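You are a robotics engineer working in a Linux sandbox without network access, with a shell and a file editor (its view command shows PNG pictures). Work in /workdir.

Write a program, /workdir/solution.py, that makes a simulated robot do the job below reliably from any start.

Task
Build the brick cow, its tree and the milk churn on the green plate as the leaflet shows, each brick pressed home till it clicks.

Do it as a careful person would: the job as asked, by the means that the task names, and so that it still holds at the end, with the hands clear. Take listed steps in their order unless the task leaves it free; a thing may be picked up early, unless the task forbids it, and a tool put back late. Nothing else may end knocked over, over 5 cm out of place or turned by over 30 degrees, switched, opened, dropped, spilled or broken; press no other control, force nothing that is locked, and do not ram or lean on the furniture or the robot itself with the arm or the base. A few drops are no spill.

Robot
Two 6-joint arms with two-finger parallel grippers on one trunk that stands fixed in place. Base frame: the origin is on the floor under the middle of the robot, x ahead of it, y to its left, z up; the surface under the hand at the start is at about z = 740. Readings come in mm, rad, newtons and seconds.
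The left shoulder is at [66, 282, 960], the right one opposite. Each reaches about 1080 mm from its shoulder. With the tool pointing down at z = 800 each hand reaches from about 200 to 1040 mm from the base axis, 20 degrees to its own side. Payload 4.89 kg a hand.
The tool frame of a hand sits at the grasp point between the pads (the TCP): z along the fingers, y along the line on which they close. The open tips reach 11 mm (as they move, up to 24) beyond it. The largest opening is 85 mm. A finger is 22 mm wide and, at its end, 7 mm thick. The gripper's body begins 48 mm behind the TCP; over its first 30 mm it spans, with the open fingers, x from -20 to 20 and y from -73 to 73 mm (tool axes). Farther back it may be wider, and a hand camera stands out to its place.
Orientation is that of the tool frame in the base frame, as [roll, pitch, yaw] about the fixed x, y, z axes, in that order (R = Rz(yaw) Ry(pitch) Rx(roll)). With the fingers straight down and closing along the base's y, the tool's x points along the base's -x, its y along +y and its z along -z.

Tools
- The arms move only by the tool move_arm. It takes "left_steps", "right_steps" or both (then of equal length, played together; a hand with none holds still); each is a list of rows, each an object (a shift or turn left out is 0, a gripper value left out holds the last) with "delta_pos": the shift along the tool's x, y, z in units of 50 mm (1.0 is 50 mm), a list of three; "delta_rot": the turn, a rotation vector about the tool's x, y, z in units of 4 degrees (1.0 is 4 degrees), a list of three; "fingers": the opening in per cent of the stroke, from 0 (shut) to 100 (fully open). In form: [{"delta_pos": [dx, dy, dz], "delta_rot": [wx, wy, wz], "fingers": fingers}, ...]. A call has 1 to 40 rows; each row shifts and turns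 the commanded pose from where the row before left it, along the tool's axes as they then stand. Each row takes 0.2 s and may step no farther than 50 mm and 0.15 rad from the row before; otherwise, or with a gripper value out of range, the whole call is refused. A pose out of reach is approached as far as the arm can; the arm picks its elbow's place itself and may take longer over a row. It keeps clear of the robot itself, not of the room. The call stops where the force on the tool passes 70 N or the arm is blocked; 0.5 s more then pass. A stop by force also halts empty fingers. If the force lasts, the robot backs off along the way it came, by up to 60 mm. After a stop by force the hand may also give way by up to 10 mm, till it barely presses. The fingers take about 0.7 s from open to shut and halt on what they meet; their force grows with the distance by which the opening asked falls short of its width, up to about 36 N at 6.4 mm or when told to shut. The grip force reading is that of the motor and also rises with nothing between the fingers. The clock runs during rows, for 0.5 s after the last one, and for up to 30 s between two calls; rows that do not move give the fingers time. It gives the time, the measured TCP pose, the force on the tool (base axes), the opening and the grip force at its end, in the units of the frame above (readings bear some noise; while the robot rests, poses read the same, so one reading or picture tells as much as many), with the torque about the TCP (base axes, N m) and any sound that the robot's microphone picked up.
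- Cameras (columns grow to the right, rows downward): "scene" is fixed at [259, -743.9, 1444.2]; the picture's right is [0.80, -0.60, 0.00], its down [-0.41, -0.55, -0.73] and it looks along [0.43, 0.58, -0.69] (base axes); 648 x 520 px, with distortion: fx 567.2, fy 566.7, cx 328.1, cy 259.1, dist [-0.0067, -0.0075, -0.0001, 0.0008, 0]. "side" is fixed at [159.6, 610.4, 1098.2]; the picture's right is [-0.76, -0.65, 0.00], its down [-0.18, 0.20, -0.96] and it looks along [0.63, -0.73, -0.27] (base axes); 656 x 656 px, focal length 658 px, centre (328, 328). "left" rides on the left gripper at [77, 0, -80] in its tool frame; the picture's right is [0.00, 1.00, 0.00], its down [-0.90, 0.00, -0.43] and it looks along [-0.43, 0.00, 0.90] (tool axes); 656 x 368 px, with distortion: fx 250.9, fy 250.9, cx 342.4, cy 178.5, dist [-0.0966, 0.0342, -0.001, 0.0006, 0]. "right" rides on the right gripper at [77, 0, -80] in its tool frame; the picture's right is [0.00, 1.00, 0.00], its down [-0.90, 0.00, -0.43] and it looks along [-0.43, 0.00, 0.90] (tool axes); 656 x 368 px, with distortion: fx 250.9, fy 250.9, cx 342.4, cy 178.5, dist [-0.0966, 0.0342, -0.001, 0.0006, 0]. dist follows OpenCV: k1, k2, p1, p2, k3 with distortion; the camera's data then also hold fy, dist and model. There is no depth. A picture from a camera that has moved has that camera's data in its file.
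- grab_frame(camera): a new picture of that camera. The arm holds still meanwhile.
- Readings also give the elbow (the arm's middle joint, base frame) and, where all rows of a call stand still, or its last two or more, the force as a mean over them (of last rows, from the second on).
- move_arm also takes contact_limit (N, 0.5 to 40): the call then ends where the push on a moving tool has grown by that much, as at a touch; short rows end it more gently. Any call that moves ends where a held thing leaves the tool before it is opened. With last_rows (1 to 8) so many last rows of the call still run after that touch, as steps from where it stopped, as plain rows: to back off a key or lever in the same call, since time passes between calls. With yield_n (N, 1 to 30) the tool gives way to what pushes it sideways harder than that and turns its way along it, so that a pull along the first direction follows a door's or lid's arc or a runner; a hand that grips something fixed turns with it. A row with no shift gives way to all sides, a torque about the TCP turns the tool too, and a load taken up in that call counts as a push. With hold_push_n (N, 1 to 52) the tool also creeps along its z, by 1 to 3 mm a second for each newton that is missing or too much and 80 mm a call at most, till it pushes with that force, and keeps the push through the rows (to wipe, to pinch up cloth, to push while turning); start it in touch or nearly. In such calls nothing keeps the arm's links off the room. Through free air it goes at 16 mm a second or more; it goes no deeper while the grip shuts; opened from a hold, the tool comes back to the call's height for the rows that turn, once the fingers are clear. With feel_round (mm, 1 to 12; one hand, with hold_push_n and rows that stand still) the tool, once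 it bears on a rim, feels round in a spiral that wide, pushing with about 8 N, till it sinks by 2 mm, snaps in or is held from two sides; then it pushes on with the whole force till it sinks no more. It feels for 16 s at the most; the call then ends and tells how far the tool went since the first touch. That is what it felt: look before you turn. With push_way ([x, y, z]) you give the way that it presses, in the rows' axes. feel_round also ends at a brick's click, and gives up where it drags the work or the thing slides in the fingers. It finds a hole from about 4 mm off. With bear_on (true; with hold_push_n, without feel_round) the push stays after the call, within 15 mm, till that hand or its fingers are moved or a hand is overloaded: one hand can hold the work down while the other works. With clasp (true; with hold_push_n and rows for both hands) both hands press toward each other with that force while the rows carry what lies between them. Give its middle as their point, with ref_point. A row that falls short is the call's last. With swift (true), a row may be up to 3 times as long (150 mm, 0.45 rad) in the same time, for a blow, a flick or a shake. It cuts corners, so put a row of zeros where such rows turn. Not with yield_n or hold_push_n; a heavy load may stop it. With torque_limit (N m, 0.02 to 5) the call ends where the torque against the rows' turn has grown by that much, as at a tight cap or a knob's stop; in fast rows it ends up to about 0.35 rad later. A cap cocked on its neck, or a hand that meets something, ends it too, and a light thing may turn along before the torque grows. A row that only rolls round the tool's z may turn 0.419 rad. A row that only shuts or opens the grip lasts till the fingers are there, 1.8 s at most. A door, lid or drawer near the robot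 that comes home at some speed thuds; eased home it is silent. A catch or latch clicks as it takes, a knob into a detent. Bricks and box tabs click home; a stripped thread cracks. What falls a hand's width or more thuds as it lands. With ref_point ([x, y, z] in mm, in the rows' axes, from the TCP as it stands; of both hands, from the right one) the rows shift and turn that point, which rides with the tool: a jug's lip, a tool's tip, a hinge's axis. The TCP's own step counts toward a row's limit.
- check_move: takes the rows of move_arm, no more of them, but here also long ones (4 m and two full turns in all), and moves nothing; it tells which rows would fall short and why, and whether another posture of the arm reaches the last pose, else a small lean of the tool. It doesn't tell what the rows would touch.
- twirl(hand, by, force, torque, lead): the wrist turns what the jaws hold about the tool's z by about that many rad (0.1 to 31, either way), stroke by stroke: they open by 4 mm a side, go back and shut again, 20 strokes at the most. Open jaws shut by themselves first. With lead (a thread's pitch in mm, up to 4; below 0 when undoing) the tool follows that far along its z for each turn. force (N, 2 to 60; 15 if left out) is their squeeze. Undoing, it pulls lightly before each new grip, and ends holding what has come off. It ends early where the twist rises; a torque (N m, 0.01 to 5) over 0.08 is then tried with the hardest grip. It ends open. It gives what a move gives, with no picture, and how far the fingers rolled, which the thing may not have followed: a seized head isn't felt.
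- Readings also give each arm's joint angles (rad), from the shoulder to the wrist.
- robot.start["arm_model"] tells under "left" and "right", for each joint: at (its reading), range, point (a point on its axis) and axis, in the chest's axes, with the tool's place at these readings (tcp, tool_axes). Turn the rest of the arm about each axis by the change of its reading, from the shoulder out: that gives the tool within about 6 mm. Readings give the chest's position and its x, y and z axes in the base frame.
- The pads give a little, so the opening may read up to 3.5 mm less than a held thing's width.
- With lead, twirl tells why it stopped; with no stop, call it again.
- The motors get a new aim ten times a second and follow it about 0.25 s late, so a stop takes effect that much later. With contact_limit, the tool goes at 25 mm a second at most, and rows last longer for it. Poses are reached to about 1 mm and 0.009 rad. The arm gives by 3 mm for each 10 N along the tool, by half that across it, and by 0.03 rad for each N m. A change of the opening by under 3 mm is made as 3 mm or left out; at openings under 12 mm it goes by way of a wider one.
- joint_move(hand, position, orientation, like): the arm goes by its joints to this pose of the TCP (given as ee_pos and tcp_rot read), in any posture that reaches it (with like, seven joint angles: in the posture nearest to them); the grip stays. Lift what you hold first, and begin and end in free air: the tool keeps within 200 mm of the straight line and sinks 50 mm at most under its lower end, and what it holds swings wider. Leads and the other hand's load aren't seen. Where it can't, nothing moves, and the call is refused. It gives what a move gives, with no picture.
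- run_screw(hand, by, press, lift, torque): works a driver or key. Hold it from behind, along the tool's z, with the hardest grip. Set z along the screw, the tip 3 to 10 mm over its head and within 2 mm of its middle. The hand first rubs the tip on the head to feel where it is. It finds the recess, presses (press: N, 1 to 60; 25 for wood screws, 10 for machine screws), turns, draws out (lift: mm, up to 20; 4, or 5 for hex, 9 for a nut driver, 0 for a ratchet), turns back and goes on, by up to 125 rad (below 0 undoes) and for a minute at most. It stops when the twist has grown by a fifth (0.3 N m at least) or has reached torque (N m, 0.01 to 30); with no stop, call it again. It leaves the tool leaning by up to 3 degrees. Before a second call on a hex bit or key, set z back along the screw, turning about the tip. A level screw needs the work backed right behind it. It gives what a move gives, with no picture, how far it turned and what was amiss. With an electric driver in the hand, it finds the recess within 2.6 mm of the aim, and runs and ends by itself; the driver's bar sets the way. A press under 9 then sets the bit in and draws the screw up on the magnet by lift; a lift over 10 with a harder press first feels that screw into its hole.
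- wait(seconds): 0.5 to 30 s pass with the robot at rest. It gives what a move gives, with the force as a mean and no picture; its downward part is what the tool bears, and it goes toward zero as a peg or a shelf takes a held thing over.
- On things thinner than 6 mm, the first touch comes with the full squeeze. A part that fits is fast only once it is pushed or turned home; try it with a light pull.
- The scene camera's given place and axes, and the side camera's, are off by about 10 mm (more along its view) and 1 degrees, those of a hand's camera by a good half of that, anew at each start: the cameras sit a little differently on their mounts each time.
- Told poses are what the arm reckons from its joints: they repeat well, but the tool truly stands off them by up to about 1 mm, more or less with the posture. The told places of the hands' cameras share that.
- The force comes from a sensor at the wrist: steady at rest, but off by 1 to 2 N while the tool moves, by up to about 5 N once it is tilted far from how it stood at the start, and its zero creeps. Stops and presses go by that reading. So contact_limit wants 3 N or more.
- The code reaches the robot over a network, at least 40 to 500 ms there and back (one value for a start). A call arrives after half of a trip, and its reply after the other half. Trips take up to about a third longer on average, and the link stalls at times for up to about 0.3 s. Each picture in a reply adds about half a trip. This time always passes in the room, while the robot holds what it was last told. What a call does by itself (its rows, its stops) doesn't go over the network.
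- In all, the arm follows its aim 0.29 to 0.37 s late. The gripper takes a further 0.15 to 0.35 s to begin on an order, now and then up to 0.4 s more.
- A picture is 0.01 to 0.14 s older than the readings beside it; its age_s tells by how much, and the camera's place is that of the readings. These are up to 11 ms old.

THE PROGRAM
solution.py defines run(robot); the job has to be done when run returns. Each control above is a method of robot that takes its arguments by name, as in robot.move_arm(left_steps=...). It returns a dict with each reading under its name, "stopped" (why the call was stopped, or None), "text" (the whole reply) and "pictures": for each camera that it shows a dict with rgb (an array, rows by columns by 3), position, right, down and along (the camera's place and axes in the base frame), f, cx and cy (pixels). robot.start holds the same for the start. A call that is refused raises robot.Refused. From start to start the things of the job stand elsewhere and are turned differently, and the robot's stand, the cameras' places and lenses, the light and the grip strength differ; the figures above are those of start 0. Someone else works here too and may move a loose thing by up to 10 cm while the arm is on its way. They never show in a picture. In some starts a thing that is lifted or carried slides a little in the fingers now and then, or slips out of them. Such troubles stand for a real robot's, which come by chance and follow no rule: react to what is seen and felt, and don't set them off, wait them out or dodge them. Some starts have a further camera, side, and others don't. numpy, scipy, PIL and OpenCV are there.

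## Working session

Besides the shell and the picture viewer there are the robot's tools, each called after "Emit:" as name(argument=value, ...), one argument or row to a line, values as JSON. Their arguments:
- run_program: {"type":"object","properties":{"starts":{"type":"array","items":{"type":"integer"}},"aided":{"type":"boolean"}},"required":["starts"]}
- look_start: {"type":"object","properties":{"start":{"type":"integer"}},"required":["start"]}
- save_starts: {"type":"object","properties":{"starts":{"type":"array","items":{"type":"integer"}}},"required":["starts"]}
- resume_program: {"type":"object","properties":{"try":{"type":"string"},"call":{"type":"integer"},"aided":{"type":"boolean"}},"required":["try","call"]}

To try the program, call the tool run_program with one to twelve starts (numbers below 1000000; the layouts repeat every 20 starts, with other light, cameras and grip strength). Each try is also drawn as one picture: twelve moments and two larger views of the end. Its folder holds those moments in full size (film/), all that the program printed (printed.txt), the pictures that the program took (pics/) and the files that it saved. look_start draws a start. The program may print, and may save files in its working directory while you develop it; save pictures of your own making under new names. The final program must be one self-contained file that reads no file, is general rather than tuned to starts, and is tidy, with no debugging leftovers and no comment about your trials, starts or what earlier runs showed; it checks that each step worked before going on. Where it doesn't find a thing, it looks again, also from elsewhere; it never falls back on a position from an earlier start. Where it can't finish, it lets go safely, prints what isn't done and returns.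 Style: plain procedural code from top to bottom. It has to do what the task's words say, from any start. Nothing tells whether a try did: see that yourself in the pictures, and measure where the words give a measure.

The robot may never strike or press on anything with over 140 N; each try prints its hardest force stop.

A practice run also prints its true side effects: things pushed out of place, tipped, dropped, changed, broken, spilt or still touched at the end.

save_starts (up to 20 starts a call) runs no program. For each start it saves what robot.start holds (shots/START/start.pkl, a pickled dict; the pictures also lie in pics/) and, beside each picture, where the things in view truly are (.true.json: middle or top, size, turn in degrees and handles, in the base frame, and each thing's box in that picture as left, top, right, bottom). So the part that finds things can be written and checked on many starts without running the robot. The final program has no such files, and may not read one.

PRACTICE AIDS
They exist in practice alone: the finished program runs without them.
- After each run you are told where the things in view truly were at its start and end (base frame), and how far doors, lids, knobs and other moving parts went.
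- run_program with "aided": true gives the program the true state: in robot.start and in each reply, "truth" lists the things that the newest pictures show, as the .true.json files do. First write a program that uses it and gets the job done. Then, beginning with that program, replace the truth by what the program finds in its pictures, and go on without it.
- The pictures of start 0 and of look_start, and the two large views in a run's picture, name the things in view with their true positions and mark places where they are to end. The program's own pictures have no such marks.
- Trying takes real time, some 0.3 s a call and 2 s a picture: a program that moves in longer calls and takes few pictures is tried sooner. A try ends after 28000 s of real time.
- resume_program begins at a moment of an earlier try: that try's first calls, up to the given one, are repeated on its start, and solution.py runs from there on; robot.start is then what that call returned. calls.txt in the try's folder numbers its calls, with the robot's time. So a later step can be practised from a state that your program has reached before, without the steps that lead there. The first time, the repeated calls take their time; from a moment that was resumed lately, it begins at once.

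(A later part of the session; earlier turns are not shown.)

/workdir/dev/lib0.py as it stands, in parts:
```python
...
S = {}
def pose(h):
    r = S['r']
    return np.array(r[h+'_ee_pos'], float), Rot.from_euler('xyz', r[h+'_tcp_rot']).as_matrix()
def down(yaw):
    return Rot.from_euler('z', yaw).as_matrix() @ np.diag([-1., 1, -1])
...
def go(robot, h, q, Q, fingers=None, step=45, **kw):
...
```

Emit:
run_program(
  starts=[0],
)

```text
start 0: the program ran to its end; ended at 76 s after 68 calls; force stops 0; side effects: none; picture: runs/003_start0/film.png
truly, at the start (base frame, mm): green base plate middle [662.0, -116.0, 745.0], turned 34.0 degrees; black two-by-two brick middle [726.0, 323.0, 752.0], turned -10.0 degrees; black two-by-two brick middle [663.0, -407.0, 752.0], turned -46.0 degrees; white two-by-two brick middle [694.0, -486.0, 752.0], turned 137.0 degrees; white two-by-two brick middle [917.0, 185.0, 752.0], turned 135.0 degrees; white two-by-six brick middle [937.0, 48.0, 752.0], turned 92.0 degrees; brown two-by-two brick middle [727.0, 46.0, 752.0], turned 88.0 degrees; white two-by-two brick middle [590.0, 152.0, 752.0], turned -167.0 degrees; brown two-by-three brick middle [675.0, 220.0, 752.0], turned 168.0 degrees; white two-by-four building plate middle [803.0, 44.0, 745.0], turned -130.0 degrees; red two-by-three brick middle [637.0, 55.0, 752.0], turned 40.0 degrees; white two-by-four brick middle [661.0, -343.0, 752.0], turned -171.0 degrees; brown two-by-four brick middle [829.0, 183.0, 752.0], turned 179.0 degrees; pink two-by-two sloped brick middle [626.0, -562.0, 752.0], turned 172.0 degrees; yellow round brick middle [570.0, -513.0, 752.0], turned 98.0 degrees; yellow round brick middle [720.0, -266.0, 752.0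], turned 82.0 degrees
truly, at the end (base frame, mm): green base plate middle [662.0, -116.0, 745.0], turned 34.0 degrees; black two-by-two brick middle [726.0, 323.0, 752.0], turned -10.0 degrees; black two-by-two brick middle [663.0, -407.0, 752.0], turned -46.0 degrees; white two-by-two brick middle [694.0, -486.0, 752.0], turned 137.0 degrees; white two-by-two brick middle [917.0, 185.0, 752.0], turned 135.0 degrees; white two-by-six brick middle [937.0, 48.0, 752.0], turned 92.0 degrees; brown two-by-two brick middle [727.0, 46.0, 752.0], turned 88.0 degrees; white two-by-two brick middle [590.0, 152.0, 752.0], turned -167.0 degrees; brown two-by-three brick middle [675.0, 220.0, 752.0], turned 168.0 degrees; white two-by-four building plate middle [803.0, 44.0, 745.0], turned -130.0 degrees; red two-by-three brick middle [637.0, 55.0, 752.0], turned 40.0 degrees; white two-by-four brick middle [661.0, -343.0, 752.0], turned -171.0 degrees; brown two-by-four brick middle [829.0, 183.0, 752.0], turned 179.0 degrees; pink two-by-two sloped brick middle [626.0, -562.0, 752.0], turned 172.0 degrees; yellow round brick middle [570.0, -513.0, 752.0], turned 98.0 degrees; yellow round brick middle [720.0, -266.0, 752.0], turned 82.0 degrees
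42  0.12  0.38] [0.0006 0.0041 0.0021] None 25.3 [] [0.4, 0.6, 0.1] 85.1
go right err [ 0.38 -0.68  0.78] [0.0007 0.0041 0.0001] None 26.3 [] [0.1, -0.1, 0.0] 85.1
go right err [ 0.03  1.08 -1.02] [-0.003  -0.0051 -0.0051] None 29.1 [] [0.1, 0.1, -0.1] 85.1
go right err [ 0.33 -0.72  0.18] [0.0027 0.0023 0.0039] None 30.2 [] [0.6, -0.6, -1.2] 85.1
go right err [-30.52 -46.62   0.28] [ 1.4000e-03 -1.4000e-03  2.2549e+00] None 32.0 [] [-0.3, 0.0, -0.5] 85.1
go right err [-30.52 -46.82   0.28] [ 0.0057 -0.0129  2.2499] None 33.0 [] [-0.2, 0.0, -0.9] 85.1
go right err [ 6.630e+00 -3.788e+01 -2.000e-02] [ 0.012  -0.0075  1.0281] None 34.1 [] [-0.2, 0.1, -0.2] 85.1
go right err [  6.13 -38.78   0.18] [ 0.012  -0.0075  1.0281] None 35.1 [] [-0.2, 0.5, -0.4] 85.1
go right err [ 0.15 -0.3  -0.22] [-0.0032  0.0037 -0.0031] None 40.2 [] [0.0, 0.4, 0.3] 85.1
go right err [ 0.05 -0.3  -0.32] [ 0.0033 -0.0013 -0.0051] None 41.2 [] [-0.3, 0.5, -0.1] 85.1
go right err [-0.4  -0.31 -0.42] [0.0035 0.     0.0016] None 43.0 [] [0.0, -0.9, 0.4] 85.1
go right err [-0.1   0.59  0.48] [ 0.0035 -0.002   0.0036] None 44.0 [] [0.4, -0.8, -0.5] 85.1
go right err [ 0.2  -0.09  0.68] [-0.0085 -0.003   0.0016] None 45.9 [] [0.6, 1.3, -0.5] 85.1
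go right err [ 0.4  -0.29 -0.12] [-0.0015  0.004   0.0016] None 46.9 [] [0.5, 0.8, -0.3] 85.1
go right err [-1.8 -0.1 -1.1] [ 0.0086  0.002  -0.0036] None 49.1 [] [0.7, 0.0, -0.1] 85.1
go right err [-0.1  0.   0.2] [-0.0016  0.002  -0.0016] None 50.4 [] [-0.3, 0.3, 0.0] 85.1
go right err [-0.1  0.6 -0.1] [-0.0036 -0.005  -0.0036] None 52.2 [] [0.3, 0.0, 0.1] 85.1
go right err [ 1.9  0.  -0.3] [-0.0056 -0.002   0.0076] None 55.0 [] [0.3, 0.7, 0.1] 85.1
go right err [-0.4  0.2  0.3] [-0.0004  0.005  -0.0016] None 57.3 [] [0.6, -0.3, -0.2] 85.1
go right err [ 0.  -1.5  1.5] [ 0.0066 -0.002  -0.0016] None 60.6 [] [0.5, 0.0, -0.2] 85.1
go right err [0.5 0.7 0.2] [ 0.0016  0.002  -0.0026] None 63.2 [] [0.0, 0.1, 0.0] 85.1
go right err [-0.5  0.1  0.2] [-0.0016  0.004  -0.0036] None 64.6 [] [0.2, -0.8, 0.2] 85.1
go right err [0.8 0.4 0.6] [-0.0036 -0.002   0.0056] None 66.3 [] [-0.3, 0.0, 0.2] 85.1
go right err [0.  1.  0.7] [ 0.0016 -0.001  -0.0036] None 69.2 [] [0.5, 0.4, 0.0] 85.1
go right err [ 0.1 -1.2  0.6] [-0.0004 -0.005   0.0016] None 70.8 [] [0.4, 0.1, -0.1] 85.1
go right err [-0.2  0.5 -0.5] [-0.0016  0.003   0.0036] None 72.5 [] [-0.1, 0.8, -0.2] 85.1
go right err [-1.   0.  -1.7] [ 0.0016 -0.003  -0.0046] None 75.6 [] [0.6, 0.7, -0.2] 85.1
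```

```bash
cd /workdir; head -24 runs/003_start0/printed.txt; cat > /tmp/a.py <<'E'
import pickle,numpy as np,cv2
L=pickle.load(open('runs/003_start0/data.pkl','rb'))
ims=[cv2.cvtColor(p[3]['rgb'],cv2.COLOR_RGB2BGR) for p in L]
cv2.imwrite('pics/a.png',np.vstack([np.hstack([ims[0],ims[1]]),np.hstack([ims[2],ims[6]])]))
cr=[cv2.resize(x[0:200,240:440],None,fx=2,fy=2,interpolation=cv2.INTER_CUBIC) for x in ims[9:]]
cv2.imwrite('pics/b.png',np.vstack([np.hstack(cr[i:i+4]) for i in range(0,12,4)]))
E
python3 /tmp/a.py
```

```text
go left err [-0.7  0.7 -0.3] [-0.0056 -0.      0.0004] None 1.6 [] [0.1, -0.5, -0.2] 85.1
go right err [-0.3  0.5 -0.5] [0.0009 0.0024 0.0006] None 3.7 [] [0.5, 0.1, -0.3] 85.1
wait [-0.3  0.2 -0.3] [0.0015 0.0005 0.0006]
wait [-0.3  0.2 -0.4] [0.0015 0.0005 0.0006]
zero [-0.3  0.2 -0.4] [0.0015 0.0005 0.0006]
zero [-0.3  0.2 -0.4] [0.0015 0.0005 0.0006]
go right err [-0.3  0.2 -0.4] [0.0015 0.0005 0.0006] None 8.9 [] [0.3, -0.2, -0.2] 85.1
go right err [ 0.1 -0.4  0.9] [0.0015 0.0005 0.0006] None 9.8 [] [0.1, 0.2, 0.2] 85.1
go right err [ 0.4 -0.4 -0.1] [0.0015 0.0005 0.0006] None 10.8 [] [0.6, 0.1, 0.5] 85.1
go right err [-0.8  0.  -0.1] [-0.0063 -0.002   0.0006] None 11.8 [] [0.7, -0.1, -0.4] 85.1
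0.2 [-0.8  0.  -0.1] [-0.0063 -0.002   0.0006]
0.2 [-0.8  0.  -0.1] [-0.0063 -0.002   0.0006]
0.2 [-0.8  0.  -0.1] [-0.0069 -0.      0.0006]
0.2 [-0.8  0.  -0.1] [-0.0069 -0.      0.0006]
0.2 [-0.8  0.  -0.1] [-0.0063 -0.002   0.0006]
0.2 [-1.5 -0.1 -0.3] [-0.0063 -0.002   0.0006]
go right err [0.1  0.3  0.14] [-0.0016 -0.002  -0.0016] None 19.0 [] [0.0, 0.1, -0.6] 85.1
go right err [-0.1  -0.1  -0.26] [-0.0016 -0.002   0.0006] None 19.9 [] [0.1, 0.2, -0.2] 85.1
go right err [ 0.2  -0.1   0.02] [ 0.0036  0.004  -0.0006] None 21.3 [] [-0.1, -0.5, -1.0] 85.1
go right err [ 0.1  -0.2  -0.08] [-0.0016 -0.002   0.0006] None 22.3 [] [0.1, 0.0, -0.5] 85.1
go right err [-0.42  0.12  0.38] [0.0006 0.0041 0.0021] None 25.3 [] [0.4, 0.6, 0.1] 85.1
go right err [ 0.38 -0.68  0.78] [0.0007 0.0041 0.0001] None 26.3 [] [0.1, -0.1, 0.0] 85.1
go right err [ 0.03  1.08 -1.02] [-0.003  -0.0051 -0.0051] None 29.1 [] [0.1, 0.1, -0.1] 85.1
go right err [ 0.33 -0.72  0.18] [0.0027 0.0023 0.0039] None 30.2 [] [0.6, -0.6, -1.2] 85.1
```

View /workdir/pics/a.png

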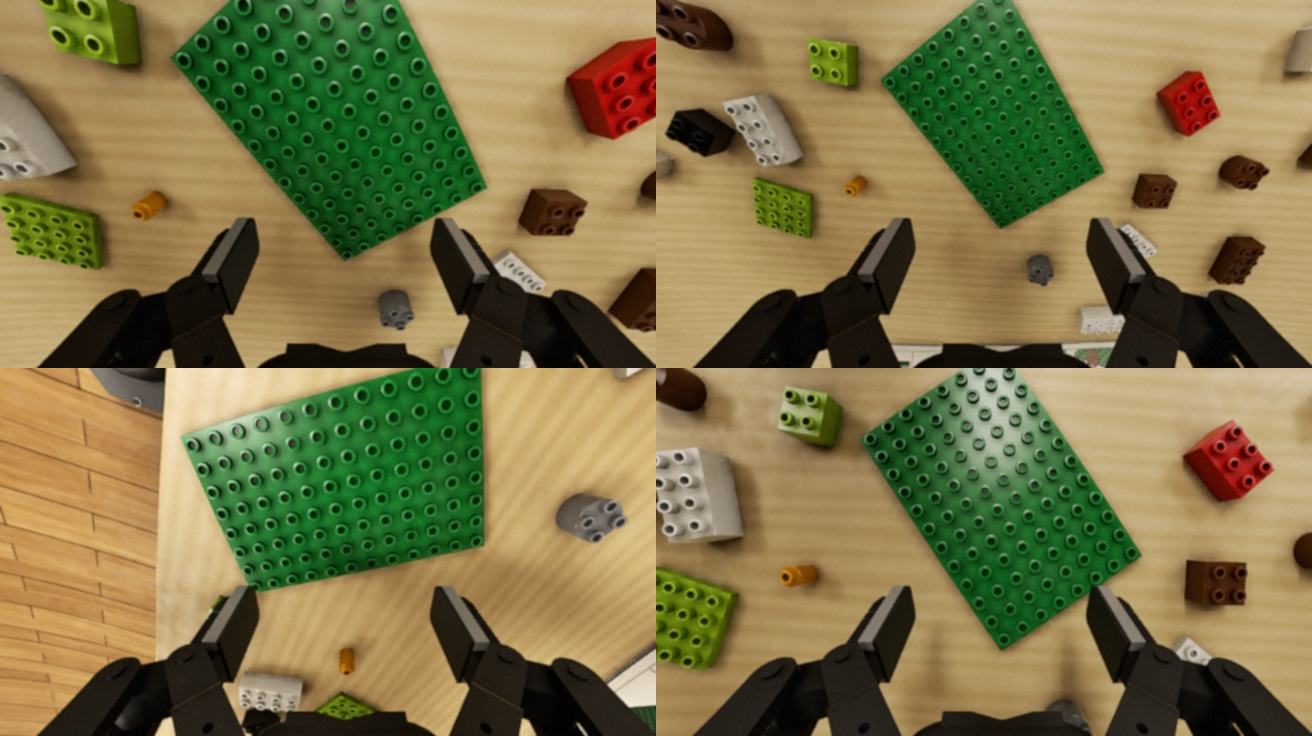

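View /workdir/pics/b.png

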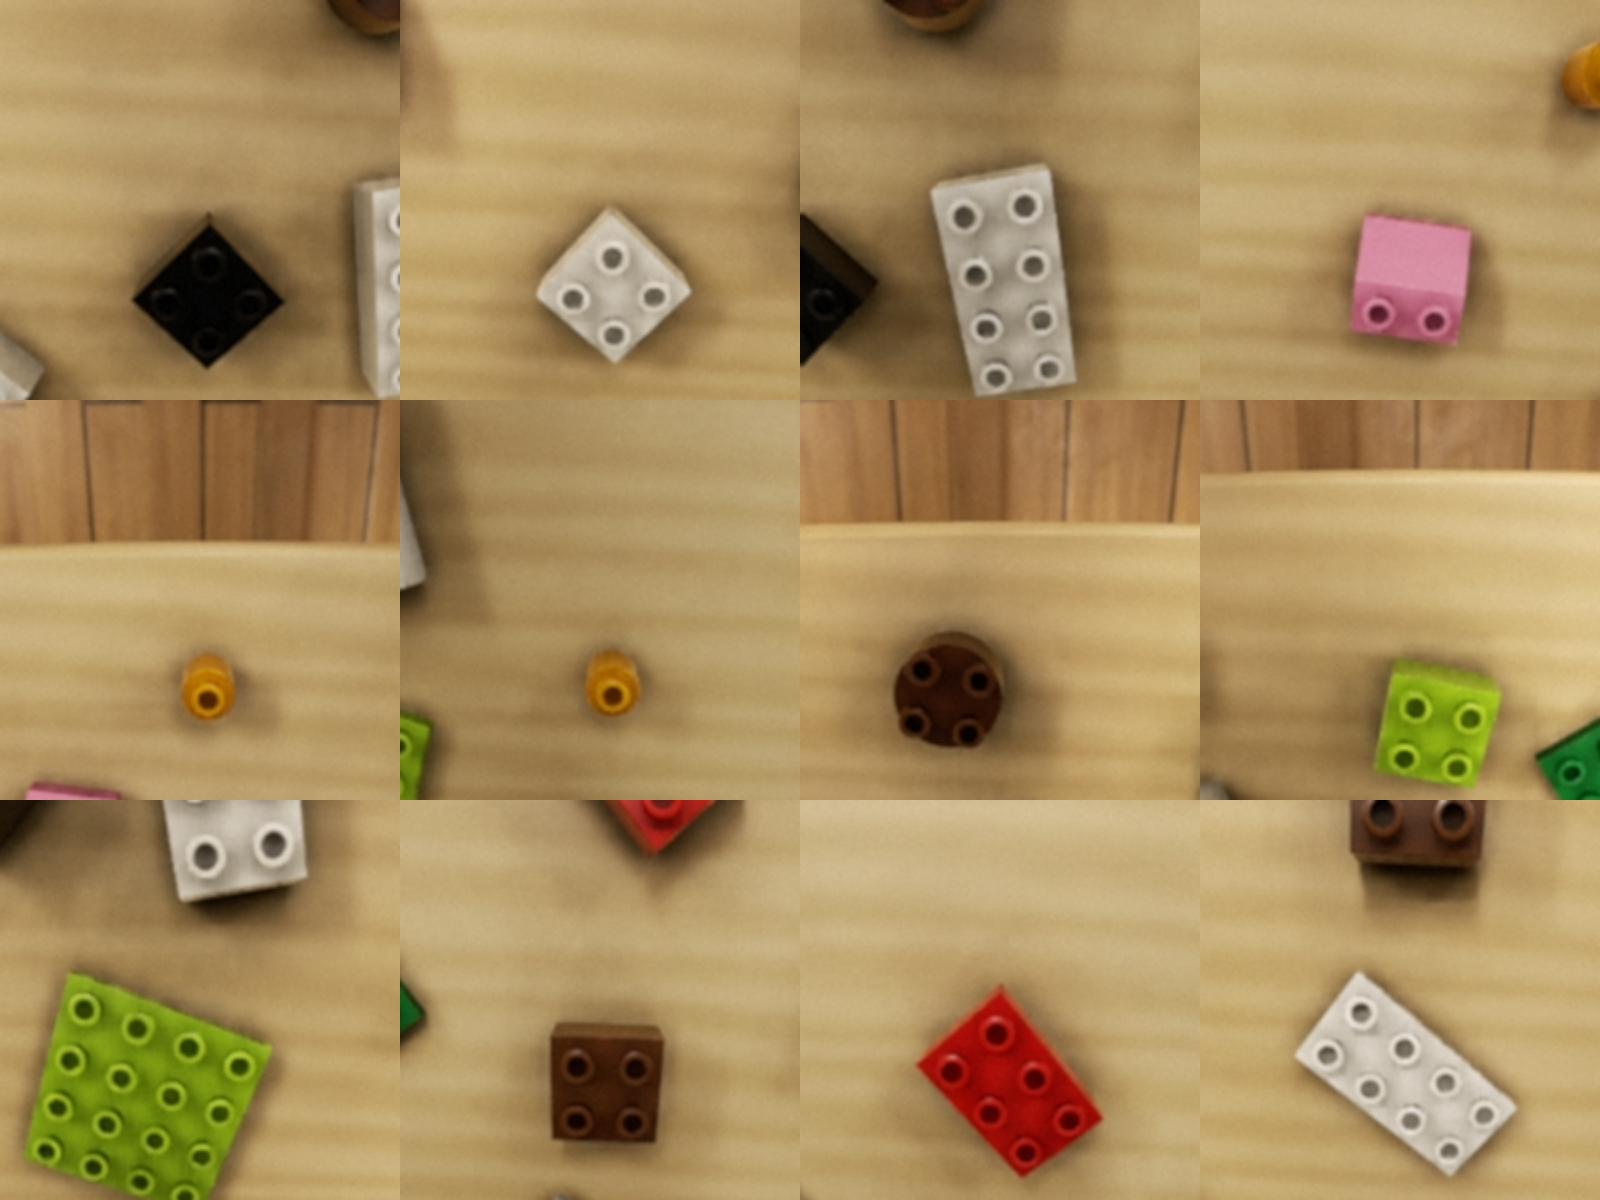

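```bash
cd /workdir; cat dev/lib0.py - > solution.py <<'E'
def run(robot):
    S['r'] = robot.start
    h = 'right'
    q = np.array([662, -216, 830.]); Q = down(0.5)
    go(robot, h, q, Q)
    log = []
    def step(tag, rows, **kw):
        S['r'] = robot.move_arm(right_steps=rows, **kw); p, R = pose(h)
        log.append((tag, Q.T@(p-q), Rot.from_matrix(Q.T@R).as_rotvec(), p-q, S['r']['right_joint angles']))
    for ax in range(3):
        for sg, n in ((1, 16), (-1, 16)):
            for i in range(n):
                d = [0, 0, 0]; d[ax] = sg*0.2/50
                step('p%d%+d' % (ax, sg), [{'delta_pos': d}])
    for ax in (0, 2):
        for sg, n in ((1, 12), (-1, 12)):
            for i in range(n):
                d = [0, 0, 0]; d[ax] = sg*0.1/4
                step('r%d%+d' % (ax, sg), [{'delta_rot': d}])
    for i in range(8):
        step('up', [{'delta_pos': [0, 0, -0.2]}]); step('dn', [{'delta_pos': [0, 0, 0.2]}])
    for i in range(8):
        step('lat', [{'delta_pos': [0.3, 0.2, 0]}]); step('back', [{'delta_pos': [-0.3, -0.2, 0]}, {}, {}])
    pickle.dump(log, open('log.pkl', 'wb'))
E
```

```text
(no output)
```

Emit:
run_program(
  starts=[0],
)

```text
start 0: the program ran to its end; ended at 176 s after 177 calls; force stops 0; side effects: none; picture: runs/004_start0/film.png
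truly, at the start (base frame, mm): green base plate middle [662.0, -116.0, 745.0], turned 34.0 degrees; black two-by-two brick middle [726.0, 323.0, 752.0], turned -10.0 degrees; black two-by-two brick middle [663.0, -407.0, 752.0], turned -46.0 degrees; white two-by-two brick middle [694.0, -486.0, 752.0], turned 137.0 degrees; white two-by-two brick middle [917.0, 185.0, 752.0], turned 135.0 degrees; white two-by-six brick middle [937.0, 48.0, 752.0], turned 92.0 degrees; brown two-by-two brick middle [727.0, 46.0, 752.0], turned 88.0 degrees; white two-by-two brick middle [590.0, 152.0, 752.0], turned -167.0 degrees; brown two-by-three brick middle [675.0, 220.0, 752.0], turned 168.0 degrees; white two-by-four building plate middle [803.0, 44.0, 745.0], turned -130.0 degrees; red two-by-three brick middle [637.0, 55.0, 752.0], turned 40.0 degrees; white two-by-four brick middle [661.0, -343.0, 752.0], turned -171.0 degrees; brown two-by-four brick middle [829.0, 183.0, 752.0], turned 179.0 degrees; pink two-by-two sloped brick middle [626.0, -562.0, 752.0], turned 172.0 degrees; yellow round brick middle [570.0, -513.0, 752.0], turned 98.0 degrees; yellow round brick middle [720.0, -266.0, 752.0], turned 82.0 degrees
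truly, at the end (base frame, mm): green base plate middle [662.0, -116.0, 745.0], turned 34.0 degrees; black two-by-two brick middle [726.0, 323.0, 752.0], turned -10.0 degrees; black two-by-two brick middle [663.0, -407.0, 752.0], turned -46.0 degrees; white two-by-two brick middle [694.0, -486.0, 752.0], turned 137.0 degrees; white two-by-two brick middle [917.0, 185.0, 752.0], turned 135.0 degrees; white two-by-six brick middle [937.0, 48.0, 752.0], turned 92.0 degrees; brown two-by-two brick middle [727.0, 46.0, 752.0], turned 88.0 degrees; white two-by-two brick middle [590.0, 152.0, 752.0], turned -167.0 degrees; brown two-by-three brick middle [675.0, 220.0, 752.0], turned 168.0 degrees; white two-by-four building plate middle [803.0, 44.0, 745.0], turned -130.0 degrees; red two-by-three brick middle [637.0, 55.0, 752.0], turned 40.0 degrees; white two-by-four brick middle [661.0, -343.0, 752.0], turned -171.0 degrees; brown two-by-four brick middle [829.0, 183.0, 752.0], turned 179.0 degrees; pink two-by-two sloped brick middle [626.0, -562.0, 752.0], turned 172.0 degrees; yellow round brick middle [570.0, -513.0, 752.0], turned 98.0 degrees; yellow round brick middle [720.0, -266.0, 752.0], turned 82.0 degrees
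go right err [-0.4  0.4 -0.1] [-0.0024  0.0032  0.0026] None 1.9 [] [-0.3, -0.1, 0.1] 85.1
```

```bash
cd /workdir; cat > /tmp/a.py <<'E'
import pickle,numpy as np,glob
np.set_printoptions(suppress=True,linewidth=200)
L=pickle.load(open(sorted(glob.glob('runs/*/log.pkl'))[-1],'rb'))
last=None;k=0
for t,p,w,pb,j in L:
    k=k+1 if last and last[0]==t else 1
    if last is None or np.abs(p-last[1]).max()>0.13 or np.abs(w-last[2]).max()>0.0012 or k==1:
        print(t,k,p.round(2),(w*1000).round(1),pb.round(1))
    last=(t,p,w)
E
python3 /tmp/a.py
```

```text
p0+1 1 [-0.02  0.45 -0.1 ] [ 0.6  2.  -2.6] [-0.2  0.4  0.1]
p0+1 5 [ 0.8   0.21 -0.3 ] [-0.4  2.  -0.6] [-0.8 -0.2  0.3]
p0+1 6 [ 0.89  0.26 -0.3 ] [-0.4  2.  -2.6] [-0.9 -0.2  0.3]
p0+1 9 [ 0.89  0.26 -0.3 ] [ 0.6  2.  -0.6] [-0.9 -0.2  0.3]
p0+1 10 [2.08 0.57 0.  ] [ 2.6  2.  -2.6] [-2.1 -0.5  0. ]
p0+1 11 [2.08 0.57 0.1 ] [ 0.6  2.  -2.6] [-2.1 -0.5 -0.1]
p0+1 13 [2.08 0.57 0.1 ] [ 0.6  2.  -0.6] [-2.1 -0.5 -0.1]
p0+1 14 [ 2.99  0.15 -0.1 ] [-0.6  2.  -2.6] [-2.7 -1.3  0.1]
p0+1 15 [ 2.99  0.15 -0.2 ] [-0.6  2.  -0.6] [-2.7 -1.3  0.2]
p0-1 1 [ 2.99  0.15 -0.1 ] [-0.6  2.  -2.6] [-2.7 -1.3  0.1]
p0-1 4 [2.08 0.57 0.1 ] [-0.6  2.  -2.6] [-2.1 -0.5 -0.1]
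p0-1 8 [2.13 0.48 0.1 ] [-0.6  2.  -0.6] [-2.1 -0.6 -0.1]
p0-1 9 [ 1.36  0.85 -0.2 ] [-0.6  2.  -0.6] [-1.6  0.1  0.2]
p0-1 10 [ 1.22  0.89 -0.1 ] [ 0.6  2.  -2.6] [-1.5  0.2  0.1]
p0-1 12 [ 1.22  0.89 -0.1 ] [-0.4  2.  -0.6] [-1.5  0.2  0.1]
p0-1 13 [ 0.85 -0.1   0.  ] [-0.6  2.  -2.6] [-0.7 -0.5  0. ]
p0-1 15 [-0.1   0.18 -0.2 ] [-0.6  2.  -2.6] [0.  0.2 0.2]
p0-1 16 [-0.1   0.18 -0.2 ] [-0.4  2.  -0.6] [0.  0.2 0.2]
p1+1 1 [-0.1   0.18 -0.2 ] [-0.6  2.  -2.6] [0.  0.2 0.2]
p1+1 3 [0.17 1.35 0.  ] [ 1.6  2.  -2.6] [-0.8  1.1  0. ]
p1+1 4 [0.17 1.35 0.  ] [-0.6  2.  -2.6] [-0.8  1.1  0. ]
p1+1 6 [0.22 1.26 0.  ] [-0.6  2.  -0.6] [-0.8  1.   0. ]
p1+1 8 [-0.32  2.67 -0.1 ] [ 1.6  2.  -0.6] [-1.   2.5  0.1]
p1+1 9 [-0.22  2.27 -0.1 ] [-0.6  2.  -0.6] [-0.9  2.1  0.1]
p1+1 11 [-0.22  2.27 -0.1 ] [ 0.6  2.  -2.6] [-0.9  2.1  0.1]
p1+1 13 [ 0.25  3.1  -0.1 ] [ 1.6  2.  -0.6] [-1.7  2.6  0.1]
p1+1 14 [ 0.29  3.01 -0.1 ] [-0.6  2.  -0.6] [-1.7  2.5  0.1]
p1+1 15 [ 0.29  3.01 -0.1 ] [-0.6  2.  -2.6] [-1.7  2.5  0.1]
p1-1 1 [ 0.29  3.01 -0.1 ] [-0.6  2.  -0.6] [-1.7  2.5  0.1]
p1-1 2 [ 0.29  3.01 -0.1 ] [-0.6  2.  -2.6] [-1.7  2.5  0.1]
p1-1 4 [ 0.29  3.01 -0.1 ] [ 0.6  2.  -0.6] [-1.7  2.5  0.1]
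p1-1 5 [-0.26  2.14  0.  ] [ 0.6  2.  -0.6] [-0.8  2.   0. ]
p1-1 7 [-0.26  2.14  0.  ] [-0.6  2.  -2.6] [-0.8  2.   0. ]
p1-1 8 [-0.26  2.14  0.  ] [ 0.4  1.  -0.6] [-0.8  2.   0. ]
p1-1 9 [-0.26  2.14  0.  ] [ 0.6  2.  -2.6] [-0.8  2.   0. ]
p1-1 11 [-0.72  1.32 -0.2 ] [ 0.6  2.  -0.6] [0.  1.5 0.2]
p1-1 12 [-0.72  1.32 -0.3 ] [-0.4  2.  -2.6] [0.  1.5 0.3]
p1-1 14 [ 0.37  1.   -0.2 ] [-0.4  2.  -2.6] [-0.8  0.7  0.2]
p1-1 16 [-0.22 -0.01 -0.1 ] [ 0.4  2.  -1.6] [0.2 0.1 0.1]
p2+1 1 [-0.22 -0.01 -0.1 ] [ 0.4  2.  -1.6] [0.2 0.1 0.1]
p2+1 3 [0.18 0.1  0.7 ] [-0.6  2.  -2.6] [-0.2  0.  -0.7]
p2+1 4 [0.18 0.1  0.7 ] [ 0.6  2.  -0.6] [-0.2  0.  -0.7]
p2+1 7 [0.18 0.1  0.7 ] [ 0.6  2.  -2.6] [-0.2  0.  -0.7]
p2+1 8 [-0.14  0.04  1.7 ] [ 0.6  2.  -2.6] [ 0.1  0.1 -1.7]
p2+1 13 [-0.18  0.13  2.7 ] [ 0.6  2.  -2.6] [ 0.1  0.2 -2.7]
p2+1 14 [-0.14  0.04  2.7 ] [-0.6  2.  -0.6] [ 0.1  0.1 -2.7]
p2-1 1 [-0.14  0.04  2.7 ] [-0.6  2.  -0.6] [ 0.1  0.1 -2.7]
p2-1 2 [-0.14  0.04  2.7 ] [-0.6  2.  -2.6] [ 0.1  0.1 -2.7]
p2-1 5 [0.13 0.18 1.9 ] [-0.6  2.  -2.6] [-0.2  0.1 -1.9]
p2-1 10 [0.09 0.05 0.9 ] [-0.6  2.  -2.6] [-0.1  0.  -0.9]
p2-1 15 [ 0.09  0.05 -0.4 ] [-0.6  2.  -2.6] [-0.1  0.   0.4]
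r0+1 1 [ 0.09  0.05 -0.4 ] [-0.6  2.  -2.6] [-0.1  0.   0.4]
r0+1 4 [-0.09 -0.05 -0.5 ] [ 8.6 -4.  -1.6] [0.1 0.  0.5]
r0+1 5 [ 0.04  0.14 -0.4 ] [ 8.6 -1.  -2.6] [-0.1  0.1  0.4]
r0+1 9 [ 0.03  0.36 -0.4 ] [17.6  2.  -2.6] [-0.2  0.3  0.4]
r0+1 10 [-0.01  0.22 -0.5 ] [17.6 -0.  -2.6] [-0.1  0.2  0.5]
r0-1 1 [-0.01  0.22 -0.5 ] [17.6 -0.  -2.6] [-0.1  0.2  0.5]
r0-1 2 [ 0.03  0.36 -0.5 ] [17.6 -0.  -2.6] [-0.2  0.3  0.5]
r0-1 6 [ 0.13  0.18 -0.5 ] [ 8.6  5.  -2.6] [-0.2  0.1  0.5]
r0-1 7 [-0.01  0.22 -0.5 ] [ 8.6  3.  -2.6] [-0.1  0.2  0.5]
r0-1 11 [ 0.   0.  -0.6] [-0.6  0.  -0.6] [0.  0.  0.6]
r0-1 12 [ 0.04  0.14 -0.5 ] [-0.6  2.  -0.6] [-0.1  0.1  0.5]
r2+1 1 [ 0.04  0.14 -0.5 ] [-0.6  2.  -0.6] [-0.1  0.1  0.5]
r2+1 2 [-0.05  0.09 -0.5 ] [-0.6  0.  -0.6] [0.  0.1 0.5]
r2+1 3 [ 0.04  0.14 -0.5 ] [0.6 2.  8.4] [-0.1  0.1  0.5]
r2+1 8 [ 0.04  0.14 -0.5 ] [ 0.4  2.  16.4] [-0.1  0.1  0.5]
r2-1 1 [ 0.04  0.14 -0.5 ] [ 0.4  2.  16.4] [-0.1  0.1  0.5]
r2-1 6 [ 0.04  0.14 -0.5 ] [-0.4  2.   6.4] [-0.1  0.1  0.5]
r2-1 11 [ 0.09  0.05 -0.5 ] [-0.4  2.  -2.6] [-0.1  0.   0.5]
r2-1 12 [ 0.09  0.05 -0.5 ] [-0.6  2.  -0.6] [-0.1  0.   0.5]
up 1 [ 0.27 -0.08 -9.6 ] [-0.6  0.  -0.6] [-0.2 -0.2  9.6]
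dn 1 [-0.26 -0.14  0.1 ] [-0.6  2.  -0.6] [ 0.3  0.  -0.1]
up 1 [ 0.14 -0.04 -9.9 ] [-0.6  0.  -0.6] [-0.1 -0.1  9.9]
dn 1 [ 0.14 -0.04  0.1 ] [-0.6  2.  -0.6] [-0.1 -0.1 -0.1]
up 1 [  0.14  -0.04 -10.  ] [-0.6  0.  -0.6] [-0.1 -0.1 10. ]
dn 1 [ 0.05 -0.09  0.  ] [-0.6  2.  -0.6] [ 0.  -0.1  0. ]
up 1 [  0.27  -0.08 -10.2 ] [-0.6  0.  -0.6] [-0.2 -0.2 10.2]
dn 1 [ 0.1  -0.18  0.  ] [-0.6  2.  -0.6] [ 0.  -0.2  0. ]
up 1 [  0.22   0.01 -10.  ] [-0.6  0.  -0.6] [-0.2 -0.1 10. ]
dn 1 [ 0.13  0.18 -0.1 ] [-0.6  2.  -0.6] [-0.2  0.1  0.1]
up 1 [ -0.46   0.43 -10.4 ] [-0.6  0.  -0.6] [ 0.2  0.6 10.4]
dn 1 [-0.19  0.35 -0.2 ] [-0.6  2.  -0.6] [0.  0.4 0.2]
up 1 [  0.17   0.32 -10.3 ] [-0.6  0.  -0.6] [-0.3  0.2 10.3]
dn 1 [0.22 0.23 0.2 ] [-0.6  2.  -0.6] [-0.3  0.1 -0.2]
up 1 [ 0.13  0.18 -9.8 ] [-0.6  0.  -0.6] [-0.2  0.1  9.8]
dn 1 [0.18 0.1  0.  ] [-0.6  2.  -0.6] [-0.2  0.   0. ]
lat 1 [15.33 10.31  0.2 ] [-0.6  0.  -0.6] [-18.4   1.7  -0.2]
back 1 [-0.14  0.04 -0.5 ] [-0.6  2.  -0.6] [0.1 0.1 0.5]
lat 1 [15.23 10.71 -0.3 ] [-0.6  0.  -0.6] [-18.5   2.1   0.3]
back 1 [0.09 0.05 0.5 ] [-0.6  2.  -0.6] [-0.1  0.  -0.5]
lat 1 [15.43 10.14  0.5 ] [-0.6  0.  -0.6] [-18.4   1.5  -0.5]
back 1 [ 0.13  0.18 -0.4 ] [-0.6  2.  -0.6] [-0.2  0.1  0.4]
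lat 1 [15.23 10.71 -0.1 ] [ 1.6 -0.  -0.6] [-18.5   2.1   0.1]
back 1 [-0.02  0.45  0.3 ] [-0.6  2.  -0.6] [-0.2  0.4 -0.3]
lat 1 [15.15 10.44  0.4 ] [-0.6  0.  -0.6] [-18.3   1.9  -0.4]
back 1 [ 0.18  0.1  -0.1 ] [-0.6  2.  -0.6] [-0.2  0.   0.1]
lat 1 [15.08  9.95  0.  ] [-0.6  0.  -0.6] [-18.    1.5   0. ]
back 1 [-0.16  0.71  0.  ] [-0.6  2.  -0.6] [-0.2  0.7  0. ]
lat 1 [14.44 10.28  0.  ] [-0.6  0.  -0.6] [-17.6   2.1   0. ]
back 1 [0.56 0.65 0.1 ] [-0.6  2.  -0.6] [-0.8  0.3 -0.1]
lat 1 [15.52 10.19  0.1 ] [-0.6  0.  -0.6] [-18.5   1.5  -0.1]
back 1 [ 0.61  0.56 -0.1 ] [-0.6  2.  -0.6] [-0.8  0.2  0.1]
```

```bash
cd /workdir
cat > /tmp/a.py <<'E'
import pickle,numpy as np,json,glob
from scipy.spatial.transform import Rotation as Rot
np.set_printoptions(suppress=True,precision=4,linewidth=200)
A=[];B=[]
for i in range(20):
    s=pickle.load(open(f'shots/{i}/start.pkl','rb'))
    for h in('left','right'):
        p=s['pictures'][h];R=Rot.from_euler('xyz',s[h+'_tcp_rot']).as_matrix()
        A.append(R.T@(p['position']-s[h+'_ee_pos']));B.append(R.T@np.array([p['right'],p['down'],p['along']]).T)
    T=json.load(open(f'shots/{i}/pics/000_scene.true.json'))['things']
    c=np.array([t['centre'] for t in T])
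    print(i,{t['foot_top_z'][0] for t in T},p['cx'],p['cy'],p['fy'],p['dist'],c.min(0)[:2],c.max(0)[:2], np.hypot(*(c[0,:2]-[60,-420])).round(),np.hypot(*(c[0,:2]-[60,420])).round(), np.minimum(np.hypot(*(c[:,:2]-[60,-420]).T),np.hypot(*(c[:,:2]-[60,420]).T)).max().round())
print(np.mean(A,0),np.std(A,0));print(np.mean(B,0),np.std(B,0))
L=pickle.load(open('runs/003_start0/data.pkl','rb'))
A=[];B=[]
for t,h,(q,R),p in L:
    A.append(R.T@(p['position']-q));B.append(R.T@np.array([p['right'],p['down'],p['along']]).T)
print(np.mean(A,0),np.std(A,0));print(np.mean(B,0),np.std(B,0))
E
python3 /tmp/a.py
```

```text
0 {740.0} 342.4 178.5 250.9 [-0.0966  0.0342 -0.001   0.0006  0.    ] [ 570. -562.] [937. 323.] 674.0 806.0 953.0
1 {740.0} 342.4 178.5 250.9 [-0.0966  0.0342 -0.001   0.0006  0.    ] [ 516. -591.] [842. 382.] 720.0 959.0 831.0
2 {740.0} 342.4 178.5 250.9 [-0.0966  0.0342 -0.001   0.0006  0.    ] [ 473. -612.] [775. 333.] 702.0 947.0 785.0
3 {740.0} 342.4 178.5 250.9 [-0.0966  0.0342 -0.001   0.0006  0.    ] [ 625. -577.] [922. 316.] 749.0 909.0 939.0
4 {740.0} 342.4 178.5 250.9 [-0.0966  0.0342 -0.001   0.0006  0.    ] [ 427. -592.] [698. 388.] 566.0 757.0 747.0
5 {740.0} 342.4 178.5 250.9 [-0.0966  0.0342 -0.001   0.0006  0.    ] [ 646. -601.] [960. 378.] 841.0 952.0 927.0
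6 {740.0} 342.4 178.5 250.9 [-0.0966  0.0342 -0.001   0.0006  0.    ] [ 417. -535.] [688. 363.] 585.0 773.0 677.0
7 {740.0} 342.4 178.5 250.9 [-0.0966  0.0342 -0.001   0.0006  0.    ] [ 463. -563.] [737. 331.] 638.0 880.0 757.0
8 {740.0} 342.4 178.5 250.9 [-0.0966  0.0342 -0.001   0.0006  0.    ] [ 590. -523.] [901. 328.] 722.0 831.0 873.0
9 {740.0} 342.4 178.5 250.9 [-0.0966  0.0342 -0.001   0.0006  0.    ] [ 522. -287.] [881. 485.] 664.0 705.0 868.0
10 {740.0} 342.4 178.5 250.9 [-0.0966  0.0342 -0.001   0.0006  0.    ] [ 411. -547.] [704. 330.] 626.0 904.0 686.0
11 {740.0} 342.4 178.5 250.9 [-0.0966  0.0342 -0.001   0.0006  0.    ] [ 453. -543.] [845. 461.] 630.0 721.0 818.0
12 {740.0} 342.4 178.5 250.9 [-0.0966  0.0342 -0.001   0.0006  0.    ] [ 498. -440.] [769. 450.] 714.0 803.0 746.0
13 {740.0} 342.4 178.5 250.9 [-0.0966  0.0342 -0.001   0.0006  0.    ] [ 514. -650.] [834. 199.] 694.0 921.0 798.0
14 {740.0} 342.4 178.5 250.9 [-0.0966  0.0342 -0.001   0.0006  0.    ] [ 426. -496.] [739. 429.] 581.0 711.0 708.0
15 {740.0} 342.4 178.5 250.9 [-0.0966  0.0342 -0.001   0.0006  0.    ] [ 562. -478.] [866. 338.] 676.0 866.0 888.0
16 {740.0} 342.4 178.5 250.9 [-0.0966  0.0342 -0.001   0.0006  0.    ] [ 524. -350.] [847. 306.] 639.0 824.0 795.0
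17 {740.0} 342.4 178.5 250.9 [-0.0966  0.0342 -0.001   0.0006  0.    ] [ 429. -661.] [707. 246.] 551.0 772.0 723.0
18 {740.0} 342.4 178.5 250.9 [-0.0966  0.0342 -0.001   0.0006  0.    ] [ 593. -460.] [908. 240.] 699.0 870.0 942.0
19 {740.0} 342.4 178.5 250.9 [-0.0966  0.0342 -0.001   0.0006  0.    ] [ 481. -397.] [768. 426.] 629.0 594.0 774.0
[ 76.9876  -0.0746 -79.8874] [0.3799 0.3697 0.423 ]
[[ 0.0003 -0.9029 -0.4298]
 [ 1.      0.0004 -0.0002]
 [ 0.0003 -0.4298  0.9029]] [[0.001  0.0005 0.001 ]
 [0.     0.001  0.001 ]
 [0.001  0.001  0.0005]]
[ 77.4104  -0.0289 -80.2285] [0.4334 0.2884 0.2953]
[[-0.0001 -0.9023 -0.431 ]
 [ 1.      0.0005 -0.0011]
 [ 0.0012 -0.431   0.9024]] [[0.0011 0.0004 0.0008]
 [0.     0.0014 0.0019]
 [0.0021 0.0008 0.0004]]
```

```bash
cd /workdir; cat > dev/vis0.py <<'E'
import numpy as np, cv2
from scipy.spatial.transform import Rotation as Rot
from scipy.ndimage import map_coordinates
PITCH, BRICK, PLATE, STUD_H, STUD_R, HOLE_R = 16.0, 19.2, 6.4, 4.5, 4.7, 3.0
GAP = 0.1
MOUNT = np.eye(4)
MOUNT[:3, :3] = np.array([[0, -0.9028, -0.4301], [1, 0, 0], [0, -0.4301, 0.9028]])
MOUNT[:3, 3] = [77, 0, -80]
def frame(p=(0, 0, 0), R=np.eye(3)):
    T = np.eye(4); T[:3, :3] = R; T[:3, 3] = p
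    return T
def flat(x, y, z, yaw):
    return frame((x, y, z), Rot.from_euler('z', yaw).as_matrix())
def nudge(d):
    return frame(d[:3], Rot.from_rotvec(d[3:]).as_matrix())
def twist(T):
    return np.r_[T[:3, 3], Rot.from_matrix(T[:3, :3]).as_rotvec()]
def apply(T, P):
    return P @ T[:3, :3].T + T[:3, 3]
inv = np.linalg.inv
def view(p):
    R = Rot.from_matrix(np.array([p['right'], p['down'], p['along']]).T).as_matrix()
    rgb = p['rgb'].astype(np.float32)
    return {'told': frame(p['position'], R), 'rgb': rgb, 'img': cv2.GaussianBlur(np.sqrt(rgb + 4) * 16, (0, 0), 0.6),
            'f': np.array([p['f'], p.get('fy', p['f'])]), 'c': np.array([p['cx'], p['cy']]), 'dist': np.array(p.get('dist', np.zeros(5)))}
def project(v, P):
    z = np.maximum(P[..., 2], 1e-3)
    x, y = np.clip(P[..., 0] / z, -2, 2), np.clip(P[..., 1] / z, -2, 2)
    k1, k2, p1, p2, k3 = v['dist']
    r = x * x + y * y
    s = 1 + r * (k1 + r * (k2 + r * k3))
    return np.stack([x * s + 2 * p1 * x * y + p2 * (r + 2 * x * x), y * s + p1 * (r + 2 * y * y) + 2 * p2 * x * y], -1) * v['f'] + v['c']
def lookup(img, uv):
    shape = uv.shape[:-1]
    m = uv.reshape(-1, 2)
    out = np.stack([map_coordinates(img[..., c], [m[:, 1], m[:, 0]], order=1, mode='nearest') for c in range(3)], -1)
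    return out.reshape(shape + (3,))
def model(nu, nv, h, kind='box', hole=HOLE_R, stud_h=STUD_H, gap=GAP):
    studs = np.array([[(i - (nu - 1) / 2) * PITCH, (j - (nv - 1) / 2) * PITCH] for i in range(nu) for j in range(nv)])
    a, b = nu * PITCH / 2 - gap, nv * PITCH / 2 - gap
    P, N, K = [], [], []
    if kind == 'slope': studs = studs[studs[:, 0] < 0]
    n = 16 if len(studs) < 20 else 8
    for s in studs:
        for t in (np.arange(n) + 0.5) * 2 * np.pi / n:
            P.append([s[0] + hole * np.cos(t), s[1] + hole * np.sin(t), h + stud_h]); N.append([np.cos(t), np.sin(t), 0]); K.append(0)
    if kind == 'round':
        for t in np.arange(24 * nu) * 2 * np.pi / 24 / nu:
            P.append([a * np.cos(t), a * np.sin(t), h]); N.append([np.cos(t), np.sin(t), 0]); K.append(1)
    else:
        for sg in (-1, 1):
            for t in np.arange(-a + 2, a - 1, 2.):
                if kind != 'slope' or t < 0: P.append([t, sg * b, h]); N.append([0, sg, 0]); K.append(1)
            for t in np.arange(-b + 2, b - 1, 2.):
                P.append([sg * a if kind != 'slope' or sg < 0 else 0, t, h]); N.append([sg, 0, 0]); K.append(1)
    return {'P': np.array(P), 'N': np.array(N, float), 'K': np.array(K), 'studs': studs, 'h': h}
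def visible(m, eye):
    P = m['P']; d = eye - P
    e = d[:, :2] / np.maximum(d[:, 2:], 1e-3) * STUD_H
    w = m['studs'][None] - P[:, None, :2]
    t = np.clip((w * e[:, None]).sum(-1) / ((e * e).sum(-1)[:, None] + 1e-9), 0, 1)
    gap = np.linalg.norm(w - t[..., None] * e[:, None], axis=-1).min(1)
    return (m['K'] == 0) | (gap > STUD_R + 1.0)
def edges(v, m, T, reach):
    keep = visible(m, inv(T)[:3, 3])
    P, N, K = m['P'][keep], m['N'][keep], m['K'][keep]
    uv = project(v, apply(T, P))
    t = project(v, apply(T, P + 0.1 * np.cross([0, 0, 1], N))) - uv
    t /= np.linalg.norm(t, axis=1, keepdims=True)
    n = np.stack([t[:, 1], -t[:, 0]], 1)
    n *= np.sign((n * (project(v, apply(T, P + 0.1 * N)) - uv)).sum(1))[:, None]
    s = np.arange(-reach - 1, reach + 1.01, 0.5)
    prof = lookup(v['img'], uv[:, None] + s[None, :, None] * n[:, None])
    g = prof[:, 2:] - prof[:, :-2]; s = s[1:-1]
    g = np.where(K[:, None] == 0, g.sum(-1) / np.sqrt(3), np.linalg.norm(g, axis=-1))
    peak = (g[:, 1:-1] >= g[:, :-2]) & (g[:, 1:-1] > g[:, 2:])
    i = np.argmax(peak * g[:, 1:-1] * np.exp(-0.5 * (s[1:-1] / reach) ** 2), 1) + 1
    r = np.arange(len(P)); a, b, c = g[r, i - 1], g[r, i], g[r, i + 1]
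    off = s[i] + 0.25 * (a - c) / np.minimum(a - 2 * b + c, -1e-6)
    H, W = v['img'].shape[:2]
    ok = peak[r, i - 1] & (b > 2) & (uv[:, 0] > 4) & (uv[:, 0] < W - 5) & (uv[:, 1] > 4) & (uv[:, 1] < H - 5)
    return P[ok], (uv + off[:, None] * n)[ok], n[ok], b[ok], K[ok], len(P)
def fit(v, m, T, free=(0, 1, 2, 3, 4, 5), reaches=(4, 3, 2, 2, 1.5, 1.5), kinds=(0, 1)):
    free = list(free)
    for reach in reaches:
        P, q, n, g, K, total = edges(v, m, T, reach)
        if len(P) < 12: return T, None
        for it in range(3):
            res = lambda d: ((project(v, apply(T @ nudge(d), P)) - q) * n).sum(1)
            r = res(np.zeros(6))
            J = np.stack([(res(np.eye(6)[k] * 1e-4) - r) / 1e-4 for k in free], 1)
            w = np.minimum(g / 12, 1) / (1 + (r / (0.25 * reach)) ** 2) * np.isin(K, kinds)
            d = np.zeros(6); d[free] = -np.linalg.solve(J.T @ (J * w[:, None]) + 1e-3 * np.eye(len(free)), J.T @ (w * r))
            T = T @ nudge(d)
    return T, dict(r=r, K=K, g=g, total=total, P=P, q=q, n=n)
E
cat > /tmp/a.py <<'E'
import sys,pickle;sys.path.insert(0,'dev')
from vis0 import *
from scipy.optimize import least_squares
np.set_printoptions(suppress=True,precision=3,linewidth=200)
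L=pickle.load(open('runs/003_start0/data.pkl','rb'))
m=model(12,8,PLATE)
def score(v,T):
    S=np.c_[m['studs'],np.full(96,PLATE+STUD_H)]
    return S
W0=flat(662,-116,740,np.radians(34))
# coarse: search shift
res=[];tiles=[]
for t,h,(q,R),p in L[:9]:
    v=view(p);T=inv(v['told'])@W0
    best=None
    for dx in np.arange(-7,7.1,2):
        for dy in np.arange(-7,7.1,2):
            T1,i=fit(v,m,T@flat(dx,dy,0,0),reaches=(3,3,2))
            if i is None: continue
            sc=(np.minimum(i['g'],20)*(np.abs(i['r'])<0.6)).sum()
            if best is None or sc>best[0]: best=(sc,T1)
    T1,i=fit(v,m,best[1]); T2,i2=fit(v,m,T1,kinds=(0,))
    print(round(best[0]),len(i['r']),i['total'],'rim bias/sd',np.median(i['r'][i['K']==0]).round(2),i['r'][i['K']==0].std().round(2),'outl',np.median(i['r'][i['K']==1]).round(2),twist(v['told']@T1),twist(inv(T1)@T2))
    res.append((v,T1,frame(q,R),i))
pickle.dump(res,open('/tmp/res.pkl','wb'))
for name,f in (('cam',lambda r:r[0]['told']),('ee',lambda r:r[2]@MOUNT)):
    def rs(x):
        C=nudge(x[:6]);W=W0@nudge(x[6:12])
        return np.concatenate([twist(inv(W)@f(r)@C@r[1])*[1,1,1,150,150,150] for r in res])
    s=least_squares(rs,np.zeros(12));print(name,s.x);print(s.fun.reshape(-1,6))
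E
time python3 /tmp/a.py
```

```text
5668 889 1034 rim bias/sd 0.68 0.41 outl 0.01 [ 660.106 -115.028  732.478    0.003    0.004    0.586] [-0.103  0.133 -0.114 -0.     0.     0.   ]
10533 997 1062 rim bias/sd 0.79 0.5 outl -0.01 [ 660.029 -115.232  731.584    0.013    0.009    0.586] [-0.033  0.039  0.062  0.009  0.004 -0.001]
4732 964 1027 rim bias/sd 0.69 0.46 outl -0.01 [ 661.904 -113.976  732.592    0.007    0.001    0.589] [-0.088  0.123 -0.361  0.003 -0.001 -0.   ]
5223 823 1053 rim bias/sd 0.72 0.55 outl -0.02 [ 663.517 -115.29   732.565    0.006    0.003    0.587] [ 0.049  0.157  0.039  0.007 -0.004 -0.001]
5336 863 1044 rim bias/sd 0.67 0.54 outl -0.04 [ 663.255 -115.893  732.164   -0.004    0.001    0.586] [ 0.203  0.074  0.235  0.008 -0.005 -0.002]
5599 857 1041 rim bias/sd 0.69 0.57 outl -0.02 [ 663.19  -115.872  732.161   -0.002    0.003    0.587] [ 0.275  0.01   0.417  0.004 -0.004 -0.001]
8777 972 1059 rim bias/sd 0.68 0.52 outl 0.02 [ 657.258 -114.614  733.788   -0.003    0.006    0.587] [-0.104 -0.105 -0.161  0.007 -0.     0.001]
7026 909 1007 rim bias/sd 0.75 0.41 outl -0.03 [ 659.991 -117.275  732.75     0.002    0.005    0.585] [-0.021 -0.179 -0.479 -0.007  0.     0.002]
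7734 905 1029 rim bias/sd 0.67 0.51 outl -0.0 [ 659.78  -112.294  732.573    0.       0.001    0.589] [-0.098  0.067 -0.021  0.001  0.     0.001]
cam [-0.644  4.061 -5.917 -0.002 -0.    -0.004 -0.162  0.481 -0.518  0.003  0.003 -0.003]
[[-0.051 -0.099  0.187 -0.175 -0.158 -0.11 ]
 [-0.12  -0.37  -0.663  1.489  0.126 -0.143]
 [ 0.08  -0.056  0.303  0.407 -0.276  0.274]
 [ 0.186 -0.101  0.275  0.772  0.088 -0.011]
 [-0.105  0.013 -0.09  -0.561  0.19  -0.055]
 [-0.154  0.069 -0.092 -0.208  0.272 -0.028]
 [ 0.223  0.142  0.183 -0.722  0.252  0.072]
 [ 0.008  0.119  0.312 -0.207  0.142 -0.19 ]
 [-0.067  0.283 -0.414 -0.794 -0.635  0.191]]
ee [-0.737  4.273 -6.15  -0.002  0.001 -0.005  0.333  0.433 -0.54   0.005  0.003 -0.002]
[[-0.094 -0.081  0.218 -0.234 -0.144 -0.012]
 [-0.088 -0.376 -0.939  1.428  0.118  0.008]
 [ 0.187 -0.017  0.338  0.47  -0.358  0.08 ]
 [-0.052  0.036  0.187  0.894  0.194  0.063]
 [-0.147  0.023  0.06  -0.743  0.257 -0.042]
 [ 0.078 -0.026  0.121 -0.147  0.162 -0.015]
 [ 0.096  0.223  0.088 -0.631  0.311 -0.044]
 [ 0.12   0.079  0.116 -0.303  0.131 -0.159]
 [-0.1    0.138 -0.189 -0.733 -0.67   0.121]]
real	0m20.055s
user	0m19.639s
sys	0m0.503s
```

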